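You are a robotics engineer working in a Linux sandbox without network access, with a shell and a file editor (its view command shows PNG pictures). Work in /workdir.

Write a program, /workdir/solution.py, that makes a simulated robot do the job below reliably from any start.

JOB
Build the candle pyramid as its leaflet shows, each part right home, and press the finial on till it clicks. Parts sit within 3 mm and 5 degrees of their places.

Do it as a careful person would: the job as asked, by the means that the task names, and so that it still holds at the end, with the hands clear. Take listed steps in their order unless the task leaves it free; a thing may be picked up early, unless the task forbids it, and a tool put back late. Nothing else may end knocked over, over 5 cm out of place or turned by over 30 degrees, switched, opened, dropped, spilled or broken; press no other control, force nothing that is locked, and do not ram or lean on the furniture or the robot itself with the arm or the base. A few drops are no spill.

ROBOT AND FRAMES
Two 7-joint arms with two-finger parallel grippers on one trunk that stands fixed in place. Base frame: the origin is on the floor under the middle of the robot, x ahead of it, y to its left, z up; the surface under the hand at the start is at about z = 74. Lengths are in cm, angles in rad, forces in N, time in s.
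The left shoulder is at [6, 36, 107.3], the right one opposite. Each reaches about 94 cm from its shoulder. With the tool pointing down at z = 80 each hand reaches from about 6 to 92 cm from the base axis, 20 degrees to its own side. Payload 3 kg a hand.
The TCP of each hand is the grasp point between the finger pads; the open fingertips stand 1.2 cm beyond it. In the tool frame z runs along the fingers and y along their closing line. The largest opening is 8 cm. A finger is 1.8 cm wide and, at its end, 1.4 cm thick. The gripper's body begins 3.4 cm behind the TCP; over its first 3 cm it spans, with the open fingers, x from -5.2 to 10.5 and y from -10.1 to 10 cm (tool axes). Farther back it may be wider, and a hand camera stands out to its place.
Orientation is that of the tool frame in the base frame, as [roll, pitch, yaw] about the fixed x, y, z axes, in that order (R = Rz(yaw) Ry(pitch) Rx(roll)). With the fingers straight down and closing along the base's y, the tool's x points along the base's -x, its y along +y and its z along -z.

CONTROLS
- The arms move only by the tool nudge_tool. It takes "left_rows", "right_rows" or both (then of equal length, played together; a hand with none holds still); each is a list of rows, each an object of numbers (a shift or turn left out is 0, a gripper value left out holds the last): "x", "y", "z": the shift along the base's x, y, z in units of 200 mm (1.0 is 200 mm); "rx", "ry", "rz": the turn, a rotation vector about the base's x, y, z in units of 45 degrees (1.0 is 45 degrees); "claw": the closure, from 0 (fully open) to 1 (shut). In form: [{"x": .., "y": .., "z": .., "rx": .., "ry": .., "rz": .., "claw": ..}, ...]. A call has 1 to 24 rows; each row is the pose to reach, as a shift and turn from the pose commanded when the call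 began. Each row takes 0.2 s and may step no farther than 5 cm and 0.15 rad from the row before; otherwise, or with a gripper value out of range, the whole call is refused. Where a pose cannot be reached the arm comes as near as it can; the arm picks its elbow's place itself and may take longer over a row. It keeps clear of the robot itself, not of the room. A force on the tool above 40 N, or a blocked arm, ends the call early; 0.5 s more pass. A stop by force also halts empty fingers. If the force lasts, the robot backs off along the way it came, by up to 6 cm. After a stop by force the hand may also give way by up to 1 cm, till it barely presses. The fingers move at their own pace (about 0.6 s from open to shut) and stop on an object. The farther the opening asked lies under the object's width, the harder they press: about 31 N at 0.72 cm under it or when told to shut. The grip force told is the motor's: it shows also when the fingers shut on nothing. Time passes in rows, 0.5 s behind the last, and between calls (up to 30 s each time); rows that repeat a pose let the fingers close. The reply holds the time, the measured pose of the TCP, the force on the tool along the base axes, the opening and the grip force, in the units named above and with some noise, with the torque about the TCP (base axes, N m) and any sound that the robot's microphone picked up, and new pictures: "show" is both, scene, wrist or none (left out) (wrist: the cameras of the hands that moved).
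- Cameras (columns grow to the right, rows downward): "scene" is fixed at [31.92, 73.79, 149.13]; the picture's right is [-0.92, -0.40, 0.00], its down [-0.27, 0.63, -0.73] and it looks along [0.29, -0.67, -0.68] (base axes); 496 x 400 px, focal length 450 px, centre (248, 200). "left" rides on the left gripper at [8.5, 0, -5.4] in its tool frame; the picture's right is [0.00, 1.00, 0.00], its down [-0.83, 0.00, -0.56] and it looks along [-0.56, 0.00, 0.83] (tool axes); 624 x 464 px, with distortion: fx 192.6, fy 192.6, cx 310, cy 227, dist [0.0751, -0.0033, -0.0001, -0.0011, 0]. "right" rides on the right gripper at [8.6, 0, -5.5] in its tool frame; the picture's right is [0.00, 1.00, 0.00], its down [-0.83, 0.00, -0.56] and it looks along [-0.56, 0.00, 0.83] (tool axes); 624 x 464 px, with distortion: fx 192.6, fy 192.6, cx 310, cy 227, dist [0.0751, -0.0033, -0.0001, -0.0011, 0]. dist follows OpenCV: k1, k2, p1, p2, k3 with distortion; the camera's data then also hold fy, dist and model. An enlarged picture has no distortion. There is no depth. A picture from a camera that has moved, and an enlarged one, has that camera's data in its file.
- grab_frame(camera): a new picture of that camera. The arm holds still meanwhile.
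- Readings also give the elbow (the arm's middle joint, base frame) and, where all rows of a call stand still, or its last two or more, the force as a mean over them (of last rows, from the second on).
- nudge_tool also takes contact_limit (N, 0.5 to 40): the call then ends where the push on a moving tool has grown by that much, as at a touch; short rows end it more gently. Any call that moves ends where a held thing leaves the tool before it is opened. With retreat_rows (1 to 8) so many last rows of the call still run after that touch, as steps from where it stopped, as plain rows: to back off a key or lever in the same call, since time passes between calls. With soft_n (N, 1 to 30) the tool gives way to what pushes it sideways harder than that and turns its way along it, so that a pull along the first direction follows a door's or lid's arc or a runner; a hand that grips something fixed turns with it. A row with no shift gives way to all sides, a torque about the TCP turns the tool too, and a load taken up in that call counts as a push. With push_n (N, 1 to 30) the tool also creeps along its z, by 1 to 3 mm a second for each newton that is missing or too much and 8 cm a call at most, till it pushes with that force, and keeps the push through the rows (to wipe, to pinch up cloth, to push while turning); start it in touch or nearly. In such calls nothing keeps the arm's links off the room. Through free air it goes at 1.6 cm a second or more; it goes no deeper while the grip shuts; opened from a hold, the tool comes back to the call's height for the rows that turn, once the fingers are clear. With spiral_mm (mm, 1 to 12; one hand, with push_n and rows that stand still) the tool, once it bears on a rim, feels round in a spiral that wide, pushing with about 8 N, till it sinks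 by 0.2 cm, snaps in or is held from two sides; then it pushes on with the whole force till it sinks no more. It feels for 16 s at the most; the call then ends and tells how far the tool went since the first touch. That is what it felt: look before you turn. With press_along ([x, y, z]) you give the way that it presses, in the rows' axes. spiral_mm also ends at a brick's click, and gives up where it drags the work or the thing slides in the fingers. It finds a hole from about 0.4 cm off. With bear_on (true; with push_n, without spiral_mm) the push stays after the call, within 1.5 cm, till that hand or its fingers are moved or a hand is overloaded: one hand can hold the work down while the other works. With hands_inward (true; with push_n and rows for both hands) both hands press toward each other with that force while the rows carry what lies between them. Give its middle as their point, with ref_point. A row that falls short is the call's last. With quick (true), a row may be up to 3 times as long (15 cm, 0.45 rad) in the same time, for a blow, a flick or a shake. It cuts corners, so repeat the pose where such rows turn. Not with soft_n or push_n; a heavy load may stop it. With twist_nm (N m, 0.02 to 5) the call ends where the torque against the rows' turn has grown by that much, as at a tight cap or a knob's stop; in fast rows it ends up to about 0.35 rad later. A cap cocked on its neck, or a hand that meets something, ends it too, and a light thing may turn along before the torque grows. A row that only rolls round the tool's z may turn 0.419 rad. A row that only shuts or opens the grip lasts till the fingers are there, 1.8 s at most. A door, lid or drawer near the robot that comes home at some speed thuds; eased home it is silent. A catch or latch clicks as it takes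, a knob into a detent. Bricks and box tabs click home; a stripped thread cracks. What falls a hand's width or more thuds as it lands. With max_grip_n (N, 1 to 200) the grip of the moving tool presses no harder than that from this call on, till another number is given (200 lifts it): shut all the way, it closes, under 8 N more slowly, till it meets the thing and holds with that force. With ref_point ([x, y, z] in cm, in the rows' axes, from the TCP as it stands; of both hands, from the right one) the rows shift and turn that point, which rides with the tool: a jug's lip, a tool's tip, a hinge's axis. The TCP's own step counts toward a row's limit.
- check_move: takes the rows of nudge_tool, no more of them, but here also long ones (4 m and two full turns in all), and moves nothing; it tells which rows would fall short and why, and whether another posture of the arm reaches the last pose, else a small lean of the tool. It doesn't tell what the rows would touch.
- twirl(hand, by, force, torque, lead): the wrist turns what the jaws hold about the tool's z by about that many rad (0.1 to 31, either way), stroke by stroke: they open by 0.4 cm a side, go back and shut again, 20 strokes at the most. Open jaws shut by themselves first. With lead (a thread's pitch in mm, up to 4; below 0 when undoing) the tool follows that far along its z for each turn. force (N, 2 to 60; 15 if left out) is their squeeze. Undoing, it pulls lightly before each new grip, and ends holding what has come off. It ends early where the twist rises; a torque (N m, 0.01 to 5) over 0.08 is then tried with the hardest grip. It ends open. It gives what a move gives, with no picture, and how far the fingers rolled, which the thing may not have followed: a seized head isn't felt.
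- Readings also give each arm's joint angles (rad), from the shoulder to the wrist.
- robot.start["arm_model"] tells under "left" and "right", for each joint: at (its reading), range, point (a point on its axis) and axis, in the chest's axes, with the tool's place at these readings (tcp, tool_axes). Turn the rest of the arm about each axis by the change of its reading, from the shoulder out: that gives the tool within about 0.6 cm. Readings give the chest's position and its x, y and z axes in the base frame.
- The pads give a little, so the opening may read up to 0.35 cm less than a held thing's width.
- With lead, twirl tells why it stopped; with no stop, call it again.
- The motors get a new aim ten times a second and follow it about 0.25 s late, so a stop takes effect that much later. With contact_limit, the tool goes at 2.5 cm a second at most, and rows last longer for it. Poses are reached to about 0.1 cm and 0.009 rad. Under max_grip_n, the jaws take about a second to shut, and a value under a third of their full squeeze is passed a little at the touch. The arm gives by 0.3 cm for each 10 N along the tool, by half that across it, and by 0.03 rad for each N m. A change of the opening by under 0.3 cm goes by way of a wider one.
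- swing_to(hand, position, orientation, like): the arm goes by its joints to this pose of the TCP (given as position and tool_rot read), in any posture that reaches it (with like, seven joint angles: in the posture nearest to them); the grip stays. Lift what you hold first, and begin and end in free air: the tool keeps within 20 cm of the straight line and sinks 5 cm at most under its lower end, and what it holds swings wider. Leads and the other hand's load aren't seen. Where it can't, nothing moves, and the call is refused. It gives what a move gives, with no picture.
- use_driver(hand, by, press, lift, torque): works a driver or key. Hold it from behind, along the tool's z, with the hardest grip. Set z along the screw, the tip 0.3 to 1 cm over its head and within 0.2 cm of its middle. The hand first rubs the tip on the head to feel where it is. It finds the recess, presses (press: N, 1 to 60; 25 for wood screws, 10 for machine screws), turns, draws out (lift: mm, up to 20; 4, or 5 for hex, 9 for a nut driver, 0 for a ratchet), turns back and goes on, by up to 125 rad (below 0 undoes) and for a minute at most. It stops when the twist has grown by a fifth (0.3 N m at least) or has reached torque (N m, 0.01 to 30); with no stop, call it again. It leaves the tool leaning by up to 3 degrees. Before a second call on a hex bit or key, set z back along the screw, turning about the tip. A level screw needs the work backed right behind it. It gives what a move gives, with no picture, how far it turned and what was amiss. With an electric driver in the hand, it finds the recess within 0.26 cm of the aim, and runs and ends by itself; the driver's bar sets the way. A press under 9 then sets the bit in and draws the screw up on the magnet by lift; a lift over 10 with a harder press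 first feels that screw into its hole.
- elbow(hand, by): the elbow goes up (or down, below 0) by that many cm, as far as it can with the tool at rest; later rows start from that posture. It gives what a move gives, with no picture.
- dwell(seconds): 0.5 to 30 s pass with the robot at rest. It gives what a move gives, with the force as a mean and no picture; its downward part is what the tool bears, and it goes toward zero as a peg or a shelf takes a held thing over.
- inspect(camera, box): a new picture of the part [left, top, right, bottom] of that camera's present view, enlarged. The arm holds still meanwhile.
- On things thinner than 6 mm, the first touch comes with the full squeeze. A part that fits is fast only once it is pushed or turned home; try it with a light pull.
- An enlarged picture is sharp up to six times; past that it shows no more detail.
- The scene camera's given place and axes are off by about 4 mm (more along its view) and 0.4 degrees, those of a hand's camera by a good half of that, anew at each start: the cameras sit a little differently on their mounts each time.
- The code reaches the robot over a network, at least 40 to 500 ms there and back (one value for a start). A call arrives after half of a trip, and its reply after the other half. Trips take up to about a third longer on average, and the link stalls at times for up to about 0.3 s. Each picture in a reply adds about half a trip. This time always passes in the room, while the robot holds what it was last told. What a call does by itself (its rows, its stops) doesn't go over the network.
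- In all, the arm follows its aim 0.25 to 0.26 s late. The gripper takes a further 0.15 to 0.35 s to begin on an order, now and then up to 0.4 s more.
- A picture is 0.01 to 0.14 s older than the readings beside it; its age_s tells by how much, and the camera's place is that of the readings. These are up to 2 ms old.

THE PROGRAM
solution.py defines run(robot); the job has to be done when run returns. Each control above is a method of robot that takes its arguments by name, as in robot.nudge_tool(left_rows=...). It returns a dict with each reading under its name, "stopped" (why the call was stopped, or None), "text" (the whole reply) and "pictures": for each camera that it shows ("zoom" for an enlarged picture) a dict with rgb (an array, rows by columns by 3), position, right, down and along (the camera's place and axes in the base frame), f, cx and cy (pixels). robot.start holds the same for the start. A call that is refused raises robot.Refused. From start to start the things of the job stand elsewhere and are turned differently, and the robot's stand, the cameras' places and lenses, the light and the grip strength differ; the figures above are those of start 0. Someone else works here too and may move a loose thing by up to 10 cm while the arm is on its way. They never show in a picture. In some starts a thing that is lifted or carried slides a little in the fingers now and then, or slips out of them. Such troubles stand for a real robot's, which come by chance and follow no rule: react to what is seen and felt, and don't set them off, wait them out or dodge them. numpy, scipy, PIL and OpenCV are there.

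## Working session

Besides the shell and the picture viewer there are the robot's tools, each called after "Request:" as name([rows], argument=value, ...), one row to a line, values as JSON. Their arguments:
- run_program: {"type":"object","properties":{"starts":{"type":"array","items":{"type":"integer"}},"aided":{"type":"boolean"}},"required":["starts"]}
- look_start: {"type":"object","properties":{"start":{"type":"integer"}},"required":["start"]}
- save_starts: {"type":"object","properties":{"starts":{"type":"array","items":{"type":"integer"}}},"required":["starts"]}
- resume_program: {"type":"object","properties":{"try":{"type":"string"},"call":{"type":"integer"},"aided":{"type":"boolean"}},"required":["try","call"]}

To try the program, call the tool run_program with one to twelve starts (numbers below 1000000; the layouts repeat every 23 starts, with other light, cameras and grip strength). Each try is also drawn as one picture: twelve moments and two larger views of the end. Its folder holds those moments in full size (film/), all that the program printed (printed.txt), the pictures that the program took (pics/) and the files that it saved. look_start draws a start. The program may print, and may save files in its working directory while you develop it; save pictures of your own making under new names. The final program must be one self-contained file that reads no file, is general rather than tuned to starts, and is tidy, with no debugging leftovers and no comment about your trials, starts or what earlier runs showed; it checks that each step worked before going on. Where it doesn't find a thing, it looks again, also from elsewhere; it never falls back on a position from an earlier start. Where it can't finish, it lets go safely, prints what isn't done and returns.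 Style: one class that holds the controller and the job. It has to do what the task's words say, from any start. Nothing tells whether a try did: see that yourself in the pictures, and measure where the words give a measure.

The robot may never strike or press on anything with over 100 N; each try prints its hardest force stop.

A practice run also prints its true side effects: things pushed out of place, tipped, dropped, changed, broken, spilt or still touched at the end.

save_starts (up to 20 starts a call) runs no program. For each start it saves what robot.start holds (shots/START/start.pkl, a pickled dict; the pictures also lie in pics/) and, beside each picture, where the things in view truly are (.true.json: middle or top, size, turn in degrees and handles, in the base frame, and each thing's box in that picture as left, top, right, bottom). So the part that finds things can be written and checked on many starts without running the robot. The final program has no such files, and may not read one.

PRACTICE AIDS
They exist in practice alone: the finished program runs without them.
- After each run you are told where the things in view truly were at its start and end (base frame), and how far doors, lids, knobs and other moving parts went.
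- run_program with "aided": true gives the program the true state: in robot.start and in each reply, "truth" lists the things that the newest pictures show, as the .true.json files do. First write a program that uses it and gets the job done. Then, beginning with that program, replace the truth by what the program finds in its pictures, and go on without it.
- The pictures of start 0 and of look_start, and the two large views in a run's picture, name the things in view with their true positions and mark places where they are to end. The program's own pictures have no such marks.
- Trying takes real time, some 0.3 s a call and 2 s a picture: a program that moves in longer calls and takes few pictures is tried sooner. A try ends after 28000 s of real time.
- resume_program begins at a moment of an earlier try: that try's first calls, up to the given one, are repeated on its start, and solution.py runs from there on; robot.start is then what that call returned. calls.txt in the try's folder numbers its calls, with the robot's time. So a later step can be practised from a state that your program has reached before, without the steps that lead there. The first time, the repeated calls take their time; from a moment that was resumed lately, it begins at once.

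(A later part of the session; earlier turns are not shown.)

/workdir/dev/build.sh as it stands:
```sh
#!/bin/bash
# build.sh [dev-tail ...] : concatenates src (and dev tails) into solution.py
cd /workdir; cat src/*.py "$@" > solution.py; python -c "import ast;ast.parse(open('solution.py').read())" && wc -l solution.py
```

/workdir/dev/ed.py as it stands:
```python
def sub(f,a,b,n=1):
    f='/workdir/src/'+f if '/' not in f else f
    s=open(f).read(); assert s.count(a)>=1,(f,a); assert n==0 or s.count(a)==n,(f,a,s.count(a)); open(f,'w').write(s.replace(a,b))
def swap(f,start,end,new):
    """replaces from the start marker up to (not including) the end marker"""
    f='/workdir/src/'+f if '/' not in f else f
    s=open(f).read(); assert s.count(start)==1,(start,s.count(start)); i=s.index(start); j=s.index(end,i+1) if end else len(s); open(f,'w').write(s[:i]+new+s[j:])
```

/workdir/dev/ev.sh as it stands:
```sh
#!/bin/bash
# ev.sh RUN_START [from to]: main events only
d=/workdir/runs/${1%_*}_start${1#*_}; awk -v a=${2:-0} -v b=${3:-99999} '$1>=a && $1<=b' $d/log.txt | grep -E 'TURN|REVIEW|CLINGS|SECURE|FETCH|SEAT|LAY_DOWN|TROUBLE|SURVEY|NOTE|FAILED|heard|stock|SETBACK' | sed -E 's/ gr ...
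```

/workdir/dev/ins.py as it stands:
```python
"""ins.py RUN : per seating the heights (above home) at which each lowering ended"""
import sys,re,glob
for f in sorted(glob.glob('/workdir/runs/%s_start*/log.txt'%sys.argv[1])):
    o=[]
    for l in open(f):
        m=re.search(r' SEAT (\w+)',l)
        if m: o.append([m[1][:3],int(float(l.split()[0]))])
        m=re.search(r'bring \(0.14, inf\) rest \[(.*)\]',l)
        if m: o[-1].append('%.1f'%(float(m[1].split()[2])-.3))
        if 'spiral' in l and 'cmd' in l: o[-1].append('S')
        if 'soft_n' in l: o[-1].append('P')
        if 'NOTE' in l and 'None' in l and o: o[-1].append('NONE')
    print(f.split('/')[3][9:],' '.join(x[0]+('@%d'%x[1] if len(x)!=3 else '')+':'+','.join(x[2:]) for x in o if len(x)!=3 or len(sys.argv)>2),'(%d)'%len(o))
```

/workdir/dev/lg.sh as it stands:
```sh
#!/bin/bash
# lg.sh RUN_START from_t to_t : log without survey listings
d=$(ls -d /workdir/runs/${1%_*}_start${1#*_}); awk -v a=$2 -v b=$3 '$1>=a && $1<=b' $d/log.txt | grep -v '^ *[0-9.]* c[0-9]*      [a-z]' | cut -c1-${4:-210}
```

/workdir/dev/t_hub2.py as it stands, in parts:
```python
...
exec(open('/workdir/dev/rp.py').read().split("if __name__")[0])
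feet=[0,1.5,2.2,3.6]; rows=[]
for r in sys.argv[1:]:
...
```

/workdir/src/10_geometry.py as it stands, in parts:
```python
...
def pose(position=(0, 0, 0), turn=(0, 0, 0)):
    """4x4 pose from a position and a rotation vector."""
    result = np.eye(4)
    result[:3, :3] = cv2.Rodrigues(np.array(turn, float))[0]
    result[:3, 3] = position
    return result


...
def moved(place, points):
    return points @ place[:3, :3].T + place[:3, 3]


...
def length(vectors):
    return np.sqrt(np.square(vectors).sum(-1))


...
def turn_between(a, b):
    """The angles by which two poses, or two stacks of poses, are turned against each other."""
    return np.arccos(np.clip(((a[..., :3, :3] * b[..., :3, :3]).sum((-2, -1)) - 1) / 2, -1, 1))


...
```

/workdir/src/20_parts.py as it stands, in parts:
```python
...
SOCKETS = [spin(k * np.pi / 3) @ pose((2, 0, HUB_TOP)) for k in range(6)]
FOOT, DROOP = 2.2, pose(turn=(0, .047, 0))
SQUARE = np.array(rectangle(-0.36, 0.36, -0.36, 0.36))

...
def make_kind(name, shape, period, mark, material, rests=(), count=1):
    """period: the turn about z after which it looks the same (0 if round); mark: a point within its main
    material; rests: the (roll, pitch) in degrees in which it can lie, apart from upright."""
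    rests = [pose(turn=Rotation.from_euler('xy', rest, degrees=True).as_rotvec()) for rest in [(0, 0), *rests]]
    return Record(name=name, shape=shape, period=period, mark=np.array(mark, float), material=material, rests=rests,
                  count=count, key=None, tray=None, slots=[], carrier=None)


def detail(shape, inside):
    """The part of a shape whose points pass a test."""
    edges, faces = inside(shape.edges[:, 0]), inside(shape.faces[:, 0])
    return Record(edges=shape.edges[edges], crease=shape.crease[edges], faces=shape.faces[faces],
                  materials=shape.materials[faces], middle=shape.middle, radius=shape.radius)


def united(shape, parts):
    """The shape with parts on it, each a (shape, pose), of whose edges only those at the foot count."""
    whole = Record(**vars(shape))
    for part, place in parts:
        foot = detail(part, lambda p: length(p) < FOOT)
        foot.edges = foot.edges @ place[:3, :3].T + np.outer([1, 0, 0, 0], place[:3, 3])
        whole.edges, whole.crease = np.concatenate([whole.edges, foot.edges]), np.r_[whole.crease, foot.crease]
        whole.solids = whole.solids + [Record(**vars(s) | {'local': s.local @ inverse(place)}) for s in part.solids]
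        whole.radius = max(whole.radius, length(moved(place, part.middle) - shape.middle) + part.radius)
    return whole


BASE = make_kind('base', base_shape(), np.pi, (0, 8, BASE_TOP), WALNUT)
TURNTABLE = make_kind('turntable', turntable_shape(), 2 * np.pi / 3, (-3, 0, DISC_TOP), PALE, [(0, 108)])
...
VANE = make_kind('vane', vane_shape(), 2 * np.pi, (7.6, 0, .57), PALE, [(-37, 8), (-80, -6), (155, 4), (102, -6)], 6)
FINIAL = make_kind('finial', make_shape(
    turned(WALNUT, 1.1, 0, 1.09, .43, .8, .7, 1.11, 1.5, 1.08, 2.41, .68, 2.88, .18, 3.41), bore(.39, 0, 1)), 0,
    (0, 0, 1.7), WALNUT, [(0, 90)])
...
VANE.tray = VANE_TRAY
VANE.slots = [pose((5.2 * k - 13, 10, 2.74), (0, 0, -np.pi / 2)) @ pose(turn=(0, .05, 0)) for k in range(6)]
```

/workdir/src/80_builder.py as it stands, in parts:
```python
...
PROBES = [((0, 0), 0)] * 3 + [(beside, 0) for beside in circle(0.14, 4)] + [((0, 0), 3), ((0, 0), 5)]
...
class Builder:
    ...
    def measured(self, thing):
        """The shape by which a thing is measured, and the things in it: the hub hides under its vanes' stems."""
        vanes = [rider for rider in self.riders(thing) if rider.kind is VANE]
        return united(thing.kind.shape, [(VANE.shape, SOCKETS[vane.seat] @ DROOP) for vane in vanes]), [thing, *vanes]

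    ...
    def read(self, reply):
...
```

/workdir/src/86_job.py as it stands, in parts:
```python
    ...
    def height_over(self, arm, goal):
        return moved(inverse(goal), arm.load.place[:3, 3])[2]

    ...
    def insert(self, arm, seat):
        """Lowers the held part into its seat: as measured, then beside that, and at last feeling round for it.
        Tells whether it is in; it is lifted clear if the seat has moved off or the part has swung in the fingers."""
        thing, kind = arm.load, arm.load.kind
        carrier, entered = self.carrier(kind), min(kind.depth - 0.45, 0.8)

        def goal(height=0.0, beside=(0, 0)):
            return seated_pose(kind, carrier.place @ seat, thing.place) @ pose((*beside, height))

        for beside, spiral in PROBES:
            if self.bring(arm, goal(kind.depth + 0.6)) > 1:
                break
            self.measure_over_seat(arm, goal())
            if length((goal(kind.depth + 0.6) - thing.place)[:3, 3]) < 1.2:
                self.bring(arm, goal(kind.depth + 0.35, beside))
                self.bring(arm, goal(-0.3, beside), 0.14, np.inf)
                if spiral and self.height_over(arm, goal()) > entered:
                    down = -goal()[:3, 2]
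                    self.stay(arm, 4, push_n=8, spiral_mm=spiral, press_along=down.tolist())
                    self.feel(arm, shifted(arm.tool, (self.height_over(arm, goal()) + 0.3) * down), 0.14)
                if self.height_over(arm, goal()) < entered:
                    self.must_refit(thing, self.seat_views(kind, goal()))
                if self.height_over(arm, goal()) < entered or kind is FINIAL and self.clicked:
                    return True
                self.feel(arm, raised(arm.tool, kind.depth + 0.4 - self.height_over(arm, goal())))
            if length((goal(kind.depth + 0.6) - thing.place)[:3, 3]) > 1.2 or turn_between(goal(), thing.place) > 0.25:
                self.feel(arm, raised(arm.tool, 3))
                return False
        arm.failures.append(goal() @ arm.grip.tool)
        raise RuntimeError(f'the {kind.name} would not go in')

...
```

```bash
cd /workdir; export OMP_NUM_THREADS=1; python - <<'EOF'
exec(open('/workdir/dev/ed.py').read())
swap('20_parts.py','def united(shape, parts):',"BASE = make_kind('base',",'')
sub('20_parts.py','''FOOT, DROOP = 2.2, pose(turn=(0, .047, 0))
''','')
sub('20_parts.py','''VANE.slots = [pose((5.2 * k - 13, 10, 2.74), (0, 0, -np.pi / 2)) @ pose(turn=(0, .05, 0)) for k in range(6)]
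''','''VANE.slots = [pose((5.2 * k - 13, 10, 2.74), (0, 0, -np.pi / 2)) @ DROOP for k in range(6)]


def with_vanes(shape, sockets):
    """The shape with a vane in each of the sockets; of their edges only those of the stems count."""
    whole, stem = Record(**vars(shape)), detail(VANE.shape, lambda p: length(p) < 3.6)
    for place in [socket @ DROOP for socket in sockets]:
        edges = stem.edges @ place[:3, :3].T + np.outer([1, 0, 0, 0], place[:3, 3])
        solids = [Record(**vars(solid) | {'local': solid.local @ inverse(place)}) for solid in VANE.shape.solids]
        whole.edges, whole.crease = np.concatenate([whole.edges, edges]), np.r_[whole.crease, stem.crease]
        whole.solids = whole.solids + solids
        whole.radius = length(moved(place, stem.middle) - shape.middle) + stem.radius
    return whole
''')
sub('20_parts.py','''SQUARE = np''','''DROOP = pose(turn=(0, .05, 0))                                  # how a vane hangs in a socket
SQUARE = np''')
sub('80_builder.py','''united(thing.kind.shape, [(VANE.shape, SOCKETS[vane.seat] @ DROOP) for vane in vanes])''','''with_vanes(thing.kind.shape, [SOCKETS[vane.seat] for vane in vanes])''')
EOF
for r in 163 166; do grep -n -i "stopped\|over 40\|above 40" runs/029_start$r/log.txt | cut -c1-330 | head -4; done; dev/lg.sh 029_166 1321 1345 260; dev/ev.sh 029_163 | tail -32
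```

```text
605: 994.5 c602    cmd l 2 {} (54.00 40.09 77.11 | -164.7 -7.3 -136.8) F [0.5, 0.2, 2.5] w 1.13 22.5 stopped in row 1 (left hand): the force on the tool passed its limit at 40 N (the readings are from after the stop); the commanded pose is now the measured one
728:1340.0 c746    cmd r 6 {} (64.23 -25.41 78.01 | 157.0 -3.6 -174.6) F [-1.1, -0.1, 3.2] w 1.14 15.9 stopped in row 3 (right hand): the force on the tool passed its limit at 40 N (the readings are from after the stop); the commanded pose is now the measured one
729:1340.0 c746 TROUBLE RuntimeError('the right arm was stopped on its way')
730:1340.0 c746 SETBACK RuntimeError('the right arm was stopped on its way') 
1321.5 c736   fit#240 vane loose OK ['0.68/0.70', '0.04/0.09', '0.53/0.70'] sh 1.1 d [0.03 0.02 0.  ] [-0.3  0.5  0.5] (66.22 -24.84 76.06 | -36.7 7.5 -179.4)
1321.5 c736 FETCH vane right cost 5.2 seat 5  grip (1.94 0.00 1.31 | 180.0 -12.0 -0.0) skew 0.00 asp | 15.0 0.0 0.0) goal (76.79 0.92 92.36 | 1.1 -1.5 36.8) cpu 331
1330.2 c738    travel right (64.17 -25.40 84.01 | 158.3 -3.9 -174.8) [ 0.1  0.5  0.   2.   0.5  0.8 -0.4] planned [ 0.   0.5  0.1  2.   0.5  0.8 -0.4]
1330.2 c739   fit#241 vane loose OK ['0.73/0.75', '0.02/0.05', '0.22/0.40'] sh 1.5 d [0.01 0.01 0.01] [1.6 0.3 0.4] (66.23 -24.83 76.06 | -38.3 7.2 -179.2)
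1333.6 c742   fit#242 vane loose OK ['0.73/0.75', '0.04/0.06', '0.11/0.27'] sh 1.4 d [ 0.01 -0.01  0.04] [-0.3 -0.3 -0.1] (66.24 -24.84 76.10 | -38.0 7.5 -179.3)
1337.6 c744    cmd r 11 {'contact_limit': 5} (64.26 -25.46 77.19 | 157.2 -3.8 -174.6) F [0.0, 0.3, 0.1] w 2.31 0.0 TOUCH 11 
1339.0 c745    cmd r 2 {} (64.27 -25.45 77.23 | 157.2 -3.8 -174.6) F [0.5, 0.3, 1.2] w 1.52 28.5
1340.0 c746    cmd r 6 {} (64.23 -25.41 78.01 | 157.0 -3.6 -174.6) F [-1.1, -0.1, 3.2] w 1.14 15.9 stopped in row 3 (right hand): the force on the tool passed its limit at 40 N (the readings are from after the stop); the commanded pose is now the measured one
1340.0 c746 TROUBLE RuntimeError('the right arm was stopped on its way')
1340.0 c746 SETBACK RuntimeError('the right arm was stopped on its way') 
1342.4 c747 LAY_DOWN vane right cost 10.5 seat None aside grip (1.82 0.00 1.52 | 180.0 -12.0 -0.0) skew 0.00 asp | 0.0 0.0 0.0) goal (59.99 -23.80 75.98 | -22.0 8.0 -90.0) cpu 337
 596.1 FETCH pillar left cost 0.0 seat 1  goal (57.01 7.92 74.93 | -0.0 0.0 -124.6)
 612.4 SEAT pillar left cost 0.0 seat 1  goal (57.01 7.92 74.93 | -0.0 0.0 -124.6)
 636.4   NOTE pillar 1 off [ 0.02 -0.02 -0.02] 0.1 deg
 636.4 FETCH bridge bar right cost 1.6 seat 0  goal (64.66 9.22 87.32 | -0.0 -0.0 -169.5)
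 655.0 SEAT bridge bar right cost 1.2 seat 0  goal (64.66 9.22 87.32 | -0.0 -0.0 -169.5)
 692.6   NOTE bridge bar 0 off [ 0.   -0.02 -0.02] 0.3 deg
 692.6 FETCH hub right cost 1.1 seat 0  goal (64.61 9.31 90.55 | 0.0 0.1 -38.4)
 714.9 SEAT hub right cost 0.0 seat 0  goal (64.61 9.31 90.55 | 0.0 0.1 -23.4)
 741.0   NOTE hub 0 off [ 0.03 -0.   -0.01] 0.4 deg
 741.0 FETCH vane right cost 1.8 seat 4  goal (63.03 8.12 92.39 | 0.3 0.1 -143.5)
 760.0 SEAT vane right cost 1.2 seat 4  goal (63.03 8.12 92.39 | 0.3 0.1 -143.5)
 780.0   NOTE vane 4 off [0. 0. 0.] 0.0 deg
 780.0 FETCH vane left cost 1.8 seat 0  goal (66.45 8.44 92.45 | 1.5 -1.3 -22.9)
 806.0 SEAT vane left cost 1.2 seat 0  goal (66.45 8.44 92.45 | 1.5 -1.3 -22.9)
 830.1   NOTE vane 0 off [0. 0. 0.] 0.0 deg
 830.1 FETCH vane left cost 1.5 seat 2  goal (64.48 11.16 92.51 | -1.3 -2.1 95.7)
 850.8 SEAT vane left cost 0.5 seat 2  goal (64.48 11.16 92.51 | -1.3 -2.1 95.7)
 879.9   NOTE vane 2 off [0. 0. 0.] 0.0 deg
 879.9 FETCH vane right cost 2.8 seat 3  goal (62.86 10.08 92.50 | -2.2 -1.6 157.0)
 897.4 SEAT vane right cost 1.2 seat 3  goal (62.86 10.08 92.50 | -2.2 -1.6 157.0)
 927.7   NOTE vane 3 off [0. 0. 0.] 0.0 deg
 927.7 FETCH vane left cost 2.1 seat 1  goal (66.21 10.46 92.49 | 1.1 0.2 36.8)
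 952.1 SEAT vane left cost 1.2 seat 1  goal (66.21 10.46 92.49 | 1.1 0.2 36.8)
 977.9   NOTE vane 1 off [0. 0. 0.] 0.0 deg
 977.9 FETCH vane left cost 4.8 seat 5  goal (64.84 7.30 92.53 | -0.7 -0.9 -85.4)
 996.3 SEAT vane left cost 4.0 seat 5  goal (64.84 7.30 92.53 | -0.7 -0.9 -85.4)
1021.1   NOTE vane 5 off [0. 0. 0.] 0.0 deg
1021.1 FETCH finial left cost 0.8 seat 0  goal (64.66 9.30 92.47 | 1.8 -0.0 169.1)
1041.6 SEAT finial left cost 0.0 seat 0  goal (64.66 9.30 92.47 | -1.3 1.3 34.1)
1063.5    heard: snap TOUCH 13 
1069.0   NOTE finial 0 off [-0.02 -0.01  0.06] 0.7 deg
1089.0 REVIEW
```

```bash
cd /workdir; export OMP_NUM_THREADS=1; dev/lg.sh 029_168 1670 1800 200 | grep -v "post\|travel\|reg \|straighten" | head -60; echo; dev/lg.sh 029_171 1170 1290 200 | grep -v "post\|travel\|reg \|straighten" | head -50
```

```text
1675.5 c855    cmd r 2 {} (58.09 -6.85 75.68 | 179.7 -43.9 -44.4) F [-0.1, -0.1, -0.2] w 2.09 10.9
1677.5 c857   fit#305 finial held OK ['0.57/0.62'] sh 0.9 d [-0.04 -0.09  0.05] [0.  0.3 0.2] (59.93 -8.76 78.70 | 50.8 89.4 -173.6)
1677.5 c857 SEAT finial right cost 4.1 seat 0  grip (-0.46 -0.10 2.64 | 179.7 45.8 179.6) skew 0.00 asp | 0.0 0.0 0.0) goal (76.18 1.38 92.28 | -2.6 0.1 109.0) cpu 301
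1688.2 c861   fit#306 finial held OK ['0.63/0.71'] sh 1.8 d [ 0.06 -0.02  0.21] [-0.8 -0.3 -0.2] (76.16 1.48 97.05 | -2.9 1.2 108.7)
1688.2 c863   spin hub 0.0
1688.2 c863   fit#307 hub seated OK ['0.29/0.36'] sh 1.0 d [-0.14  0.01 -0.03] [ 0.3  0.3 -0.1] (76.12 1.41 90.46 | -2.2 1.0 138.9)
1692.6 c864    bring () rest [-0.01  0.02 -0.02] 0.2 deg
1694.8 c865    bring () rest [ 0.1  -0.04  0.04] 0.1 deg
1694.8 c867   spin hub 0.0
1694.8 c867   fit#308 hub seated OK ['0.35/0.48'] sh 0.7 d [-0.01 -0.02  0.01] [-0.3  0.5 -0. ] (76.11 1.40 90.47 | -1.6 0.8 138.9)
1694.8 c867   fit#309 finial held OK ['0.59/0.66'] sh 1.7 d [-0.04  0.04  0.03] [0.5 0.4 0.1] (76.04 1.35 94.03 | -2.1 -0.9 108.7)
1697.5 c868    bring () rest [ 0.01 -0.02 -0.  ] 0.8 deg
1701.0 c869    cmd r 13 {'contact_limit': 5} (76.19 0.85 94.85 | -177.1 46.9 -69.2) F [0.4, -0.6, 0.6] w 2.09 11.4 TOUCH 13 
1701.0 c869    bring (0.14, inf) rest [-0.02 -0.04  0.48] 0.7 deg
1701.0 c871   fit#310 finial held OK ['0.48/0.64', '0.44/0.59', '0.29/0.36', '0.29/0.38'] sh 1.6 d [ 0.02 -0.04  0.01] [ 0.1 -0.1  0. ] (76.07 1.33 92.45 | -2.2 -0.5 108.8)
1704.4 c872    cmd r 7 {'contact_limit': 8} (76.21 0.85 94.84 | -177.1 46.9 -69.2) F [-0.1, -1.0, 2.1] w 2.09 11.5 TOUCH 5 (
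1707.0 c873    cmd r 10 {'contact_limit': 14} (76.24 0.84 94.84 | -177.1 46.9 -69.2) F [-1.4, -0.6, 2.2] w 2.09 11.2 TOUCH 9 (
1710.4 c874    cmd r 14 {'contact_limit': 22} (76.16 0.85 94.81 | -176.8 47.3 -69.1) F [0.5, 0.2, 3.9] w 2.09 11.6 TOUCH 13 
1712.0 c875    cmd r 2 {} (76.06 0.91 94.83 | -177.4 47.0 -69.5) F [-0.5, -0.5, 3.7] w 3.47 0.1
1712.0 c876   free finial [0.33 0.2  0.28]
1715.7 c879   spin hub -0.3
1715.7 c879   fit#311 hub seated OK ['0.25/0.34'] sh 0.8 d [ 0.02 -0.01 -0.02] [-0.2  0.4  0.1] (76.12 1.41 90.45 | -0.9 0.3 139.1)
1715.7 c879   fit#312 finial loose OK ['0.52/0.63', '0.38/0.44', '0.53/0.64'] sh 1.7 d [ 0.02 -0.05  0.14] [-0.5  0.8 -2.1] (76.11 1.35 92.39 | -0.0 0.1 107.1)
1715.7 c879   NOTE finial None off [0. 0. 0.] 0.0 deg
1730.7 c887 REVIEW
1730.7 c887   spin hub -0.7
1730.7 c887   fit#313 hub seated OK ['0.26/0.33'] sh 1.7 d [-0.02 -0.02  0.03] [-0.1  0.9  0.7] (76.09 1.39 90.48 | -0.3 -0.3 139.8)
1730.7 c887   fit#314 finial loose OK ['0.40/0.49', '0.41/0.50'] sh 4.4 d [0.   0.01 0.  ] [ 0.3 -0.  -0.4] (76.11 1.36 92.39 | -0.2 -0.2 106.7)
1730.7 c887 FETCH finial left cost 1.2 seat 0  grip (-0.00 0.00 2.85 | 180.0 0.0 180.0) skew 0.00 asp | 0.0 0.0 -135.0) goal (76.05 1.45 92.19 | 0.0 -0.0 -25.2) cpu 310
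1741.6 c890   fit#315 finial loose OK ['0.65/0.71'] sh 0.8 d [-0.    0.11 -0.  ] [-0.4 -0.6 -0.1] (76.11 1.47 92.39 | -0.6 0.4 106.5)
1745.7 c893   fit#316 finial loose OK ['0.66/0.71'] sh 0.9 d [-0.01  0.01 -0.03] [ 0.2  0.9 -0.7] (76.10 1.48 92.36 | 0.1 -0.1 105.8)
1752.1 c896    cmd l 2 {} (76.11 1.46 95.23 | 179.9 -0.2 150.6) F [-0.3, 0.6, -0.4] w 2.13 11.8
1754.1 c898   fit#317 finial held OK ['0.65/0.72'] sh 0.9 d [-0.01  0.01  0.03] [ 0.1 -0.1 -0. ] (76.08 1.45 95.86 | 0.2 0.2 -29.5)
1754.1 c898 SEAT finial left cost 0.3 seat 0  grip (0.03 0.00 2.84 | -179.9 -0.0 -180.0) skew 0.00 asp | 0.0 0.0 0.0) goal (76.05 1.45 92.19 | 0.0 -0.0 49.8) cpu 311
1762.6 c902   fit#318 finial held OK ['0.60/0.67'] sh 1.7 d [-0.05 -0.08  0.06] [ 0.7 -0.7 -0. ] (76.03 1.35 96.84 | 0.0 -0.9 50.1)
1762.6 c904   spin hub -1.7
1762.6 c904   fit#319 hub seated OK ['0.30/0.41'] sh 1.1 d [0.04 0.04 0.04] [-0.1 -0.  -0.9] (76.09 1.49 90.44 | 0.0 0.1 138.9)
1766.5 c905    bring () rest [-0.01  0.02 -0.04] 1.0 deg
1768.5 c906    bring () rest [-0.04 -0.06 -0.02] 0.9 deg
1768.5 c908   spin hub 0.7
1768.5 c908   fit#320 hub seated OK ['0.37/0.52'] sh 0.8 d [-0.    0.    0.03] [ 0.  -0.   0.1] (76.08 1.49 90.47 | -0.0 0.1 139.0)
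1768.5 c908   fit#321 finial held OK ['0.62/0.69'] sh 1.7 d [ 0.04  0.05 -0.01] [ 0.1  0.  -0. ] (76.08 1.49 93.90 | 0.1 -0.9 50.0)
1771.2 c909    bring () rest [-0.03  0.06 -0.06] 0.9 deg
1775.0 c910    cmd l 13 {'contact_limit': 5} (76.09 1.55 95.10 | -179.9 -0.1 -129.9) F [-0.1, -0.5, 1.6] w 2.13 11.9 heard: snap TOUCH 13 
1775.0 c910    bring (0.14, inf) rest [-0.01  0.02  0.31] 0.9 deg
1775.0 c912   fit#322 finial held OK ['0.50/0.70', '0.29/0.42', '0.26/0.38', '0.18/0.24'] sh 1.5 d [-0.03 -0.07  0.03] [-0.4  0.2 -0. ] (76.04 1.45 92.31 | 0.1 -0.3 50.0)
1778.0 c913    cmd l 2 {} (76.09 1.54 95.10 | -179.9 -0.1 -129.9) F [0.1, 0.2, 0.3] w 3.5 0.0
1778.0 c914   free finial [0.49 0.32 0.31]
1781.7 c917   spin hub -1.7
1781.7 c917   fit#323 hub seated OK ['0.29/0.42'] sh 0.8 d [-0.03 -0.01 -0.01] [-0.1  0.1 -1.4] (76.05 1.48 90.46 | 0.2 0.2 138.2)
1781.7 c917   fit#324 finial loose OK ['0.50/0.61', '0.33/0.40', '0.33/0.39'] sh 1.7 d [-0.03 -0.06  0.05] [ 0.4  0.3 -0.1] (76.02 1.43 92.31 | 0.3 0.1 50.2)
1781.7 c917   NOTE finial 0 off [-0.03 -0.06  0.05] 0.5 deg

1175.0 c704    cmd l 2 {} (44.08 -22.36 75.74 | 176.8 -34.7 5.8) F [0.1, -0.5, 0.5] w 2.1 24.0
1176.8 c706   fit#248 finial held OK ['0.64/0.73'] sh 0.9 d [ 0.01 -0.02  0.06] [ 0.  -0.8 -0.5] (46.51 -22.25 78.67 | 102.1 87.2 -74.4)
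1176.8 c706 SEAT finial left cost 4.2 seat 0  grip (-0.61 -0.00 2.52 | -179.1 55.8 -179.3) skew 0.00 asp | 0.0 0.0 0.0) goal (65.89 9.81 92.36 | -0.9 1.5 -106.0) cpu 219
1190.1 c712   fit#249 finial held OK ['0.61/0.67'] sh 1.7 d [0.05 0.09 0.02] [-0.1  0.3  0.1] (65.90 9.82 98.78 | -1.3 1.4 -106.4)
1190.1 c714   spin hub 0.0
1190.1 c714   fit#250 hub seated OK ['0.33/0.41'] sh 0.9 d [-0.04  0.01  0.  ] [-0.3  0.1 -0.8] (65.84 9.87 90.57 | 0.1 -1.5 103.2)
1192.0 c715    bring () rest [-0.04  0.07  0.07] 0.5 deg
1194.8 c716    bring () rest [ 0.03 -0.01 -0.12] 0.5 deg
1194.8 c718   spin hub 0.7
1194.8 c718   fit#251 hub seated OK ['0.35/0.52'] sh 0.7 d [ 0.02  0.05 -0.03] [-0.6 -0.1  0.8] (65.86 9.92 90.54 | 0.2 -0.9 104.0)
1194.8 c718   fit#252 finial held OK ['0.56/0.60'] sh 1.6 d [-0.04 -0.05 -0.02] [0.1 0.6 0. ] (65.86 9.72 93.92 | -1.9 1.4 -106.2)
1196.5 c719    bring () rest [ 0.02  0.01 -0.01] 0.2 deg
1199.5 c720    cmd l 13 {'contact_limit': 5} (66.07 10.39 95.02 | 179.8 55.2 73.5) F [-0.4, 0.7, 0.0] w 2.1 23.6 TOUCH 12 
1199.5 c720    bring (0.14, inf) rest [ 0.06 -0.06  0.5 ] 0.2 deg
1199.5 c722   fit#253 finial held OK ['0.41/0.56', '0.42/0.55', '0.25/0.33', '0.34/0.42'] sh 1.4 d [ 0.01 -0.07  0.09] [-0.1 -0.4 -0. ] (65.94 9.80 92.58 | 0.3 0.6 -106.3)
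1201.8 c723    cmd l 7 {'contact_limit': 8} (66.09 10.41 95.02 | 179.8 55.2 73.5) F [0.0, 0.1, 0.4] w 2.1 23.6 TOUCH 5 (
1203.8 c724    cmd l 10 {'contact_limit': 14} (66.18 10.44 94.99 | 179.5 55.5 73.1) F [-0.4, 0.4, 2.2] w 2.1 24.1 TOUCH 7 (
1206.4 c725    cmd l 14 {'contact_limit': 22} (66.16 10.48 95.00 | 179.6 55.5 73.2) F [0.7, 0.7, 4.2] w 2.1 23.6 TOUCH 10 
1208.2 c726    cmd l 2 {} (66.14 10.47 95.00 | 179.7 55.4 73.3) F [-0.3, -0.3, 0.5] w 3.49 0.1
1208.2 c727   free finial [0.28 0.19 0.17]
1211.5 c730   spin hub -0.3
1211.5 c730   fit#254 hub seated OK ['0.26/0.36'] sh 0.7 d [ 0.08 -0.02 -0.01] [-0.3 -0.1  0.1] (65.95 9.92 90.48 | -0.1 -0.4 104.1)
1211.5 c730   fit#255 finial loose OK ['0.47/0.57', '0.47/0.57', '0.38/0.43'] sh 1.7 d [-0.01 -0.    0.15] [-1.2 -0.2 -0.4] (65.94 9.91 92.43 | 0.4 -0.7 -106.4)
1211.5 c730   NOTE finial None off [0. 0. 0.] 0.0 deg
1230.0 c740 REVIEW
1230.0 c740   spin hub -0.3
1230.0 c740   fit#256 hub seated OK ['0.29/0.37'] sh 1.7 d [ 0.01 -0.09  0.05] [ 0.2 -0.1 -1. ] (65.96 9.83 90.53 | -0.2 -0.6 103.1)
1230.0 c740   fit#257 finial loose OK ['0.43/0.53', '0.43/0.53'] sh 4.3 d [ 0.02  0.01 -0.01] [ 0.  -0.3 -0.3] (65.96 9.92 92.42 | 0.6 -0.6 -106.6)
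1230.0 c740 FETCH finial right cost 0.4 seat 0  grip (-0.00 0.00 2.85 | 180.0 0.0 180.0) skew 0.00 asp | 0.0 0.0 75.0) goal (65.91 9.92 92.31 | -0.1 0.0 -31.9) cpu 227
1241.3 c743   fit#258 finial loose OK ['0.62/0.69'] sh 0.8 d [-0.04  0.04  0.09] [ 0.4 -0.3  0.1] (65.92 9.96 92.51 | 0.7 -0.1 -106.6)
1244.5 c746   fit#259 finial loose OK ['0.60/0.67'] sh 0.9 d [-0.04  0.02 -0.01] [-0.2  0.5  0.3] (65.89 9.98 92.50 | 0.4 -0.4 -106.2)
1249.3 c749    cmd r 2 {} (65.85 10.05 95.44 | -179.2 0.3 148.8) F [0.9, 0.5, 0.5] w 2.04 24.2
1251.1 c751   fit#260 finial held OK ['0.63/0.72'] sh 0.9 d [ 0.01 -0.03  0.  ] [0.1 0.1 0. ] (65.75 9.91 96.02 | -0.8 -0.2 -31.2)
1251.1 c751 SEAT finial right cost 0.0 seat 0  grip (-0.07 0.02 2.94 | 180.0 0.1 180.0) skew 0.00 asp | 0.0 0.0 0.0) goal (65.91 9.92 92.31 | 0.1 0.0 118.1) cpu 228
1263.1 c756   fit#261 finial held OK ['0.64/0.71'] sh 1.8 d [ 0.    0.03 -0.05] [ 0.1  0.1 -0. ] (65.84 9.92 96.81 | 0.5 0.1 118.4)
1263.1 c758   spin hub 0.7
1263.1 c758   fit#262 hub seated OK ['0.27/0.46'] sh 1.0 d [-0.    0.01 -0.01] [ 0.2 -0.2  1.5] (65.91 9.92 90.51 | -0.2 -0.1 104.5)
1265.0 c759    bring () rest [ 0.03 -0.08  0.02] 0.7 deg
1266.8 c760    bring () rest [ 0.07 -0.07  0.02] 0.6 deg
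1266.8 c762   spin hub -0.7
1266.8 c762   fit#263 hub seated OK ['0.37/0.51'] sh 0.7 d [-0.02 -0.01 -0.01] [-0.   0.  -0.5] (65.89 9.91 90.50 | -0.1 -0.1 104.1)
1266.8 c762   fit#264 finial held OK ['0.56/0.62'] sh 1.8 d [-0.   -0.    0.04] [-0.3  0.2 -0. ] (65.97 9.84 94.06 | 0.7 0.3 118.4)
1268.5 c763    bring () rest [0.03 0.05 0.04] 0.2 deg
1272.0 c764    cmd r 13 {'contact_limit': 5} (65.82 9.79 95.32 | -179.5 0.7 -61.6) F [-0.8, 0.2, -0.1] w 2.03 23.3 heard: snap TOUCH 13 
1272.0 c764    bring (0.14, inf) rest [-0.08  0.05  0.32] 0.2 deg
1272.0 c766   fit#265 finial held OK ['0.51/0.65', '0.52/0.66', '0.26/0.33', '0.26/0.34'] sh 1.6 d [ 0.02 -0.02 -0.  ] [-0.4 -0.2  0. ] (65.82 9.92 92.35 | -0.2 0.2 118.3)
1273.9 c767    cmd r 2 {} (65.82 9.79 95.31 | -179.5 0.7 -61.6) F [-0.4, 0.4, 1.0] w 3.54 0.1
1273.9 c768   free finial [0.44 0.21 0.22]
1277.0 c771   spin hub -0.7
1277.0 c771   fit#266 hub seated OK ['0.21/0.40'] sh 0.8 d [0.05 0.03 0.03] [ 0.2 -0.2 -0.6] (65.93 9.93 90.55 | -0.3 -0.6 103.7)
```

```bash
cd /workdir; for r in 020 021 022 023 024 025 026; do python dev/ins.py $r 2>/dev/null | grep -o "[a-z]*@[0-9]*:[^ ]*S[^ ]*" | sed "s/^/$r /"; done; ls runs | cut -c1-3 | uniq -c | tr '\n' ' '
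```

```text
020 can@452:2.1,2.0,S,1.8,0.1
020 van@881:1.2,1.2,S,1.2,1.3,S,1.2,0.0
021 van@1059:1.2,1.2,1.2,1.2,1.2,S,-0.1
025 van@1152:1.3,1.3,1.3,1.3,1.3,S,1.2,1.3,S,1.1,1.3,S,1.1,1.3,S,1.1
025 van@1798:2.6,2.4,2.5,2.5,2.5,S,2.5,2.5,S,2.0,2.1,S,2.1,2.5,S,2.3
025 fin@1286:1.1,1.1,1.1,1.1,1.0,S,-0.0
      1 003       1 004       1 005       1 006       1 007       1 008       1 009      12 010       1 011       1 012      12 013       2 014       4 015       2 016       8 017       1 018       7 019       8 020      10 021       1 022       1 023      10 024      10 025      10 026      12 027       1 028      12 029 
```

```bash
cd /workdir; export OMP_NUM_THREADS=1; python - <<'EOF'
exec(open('/workdir/dev/ed.py').read())
sub('86_job.py','''        for beside, spiral in PROBES:
''','''        def swung():
            return turn_between(goal(), thing.place) > 0.25

        for beside, spiral in PROBES:
''')
sub('86_job.py','''                if self.height_over(arm, goal()) < entered or kind is FINIAL and self.clicked:''','''                if self.height_over(arm, goal()) < entered and not swung() or kind is FINIAL and self.clicked:''')
sub('86_job.py','''> 1.2 or turn_between(goal(), thing.place) > 0.25:''','''> 1.2 or swung():''')
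EOF
sed -i 's/feet=\[0,1.5,2.2,3.6\]/feet=[0]/' dev/t_hub2.py; timeout 400 python -W ignore dev/t_hub2.py '029_start166' '029_start168'; awk 'length>120{print FILENAME": "FNR}' src/*.py; python -m pyflakes <(cat src/*.py) 2>&1 | head; dev/build.sh dev/trace.py
```

```text
029_start166 274 [5, 15]
2 [8.75] [12]
3 [9.3] [13]
4 [4.] [4]
5 [11.7] [15]
6 [7.] [7]
python3.13: No module named pyflakes
2409 solution.py
```

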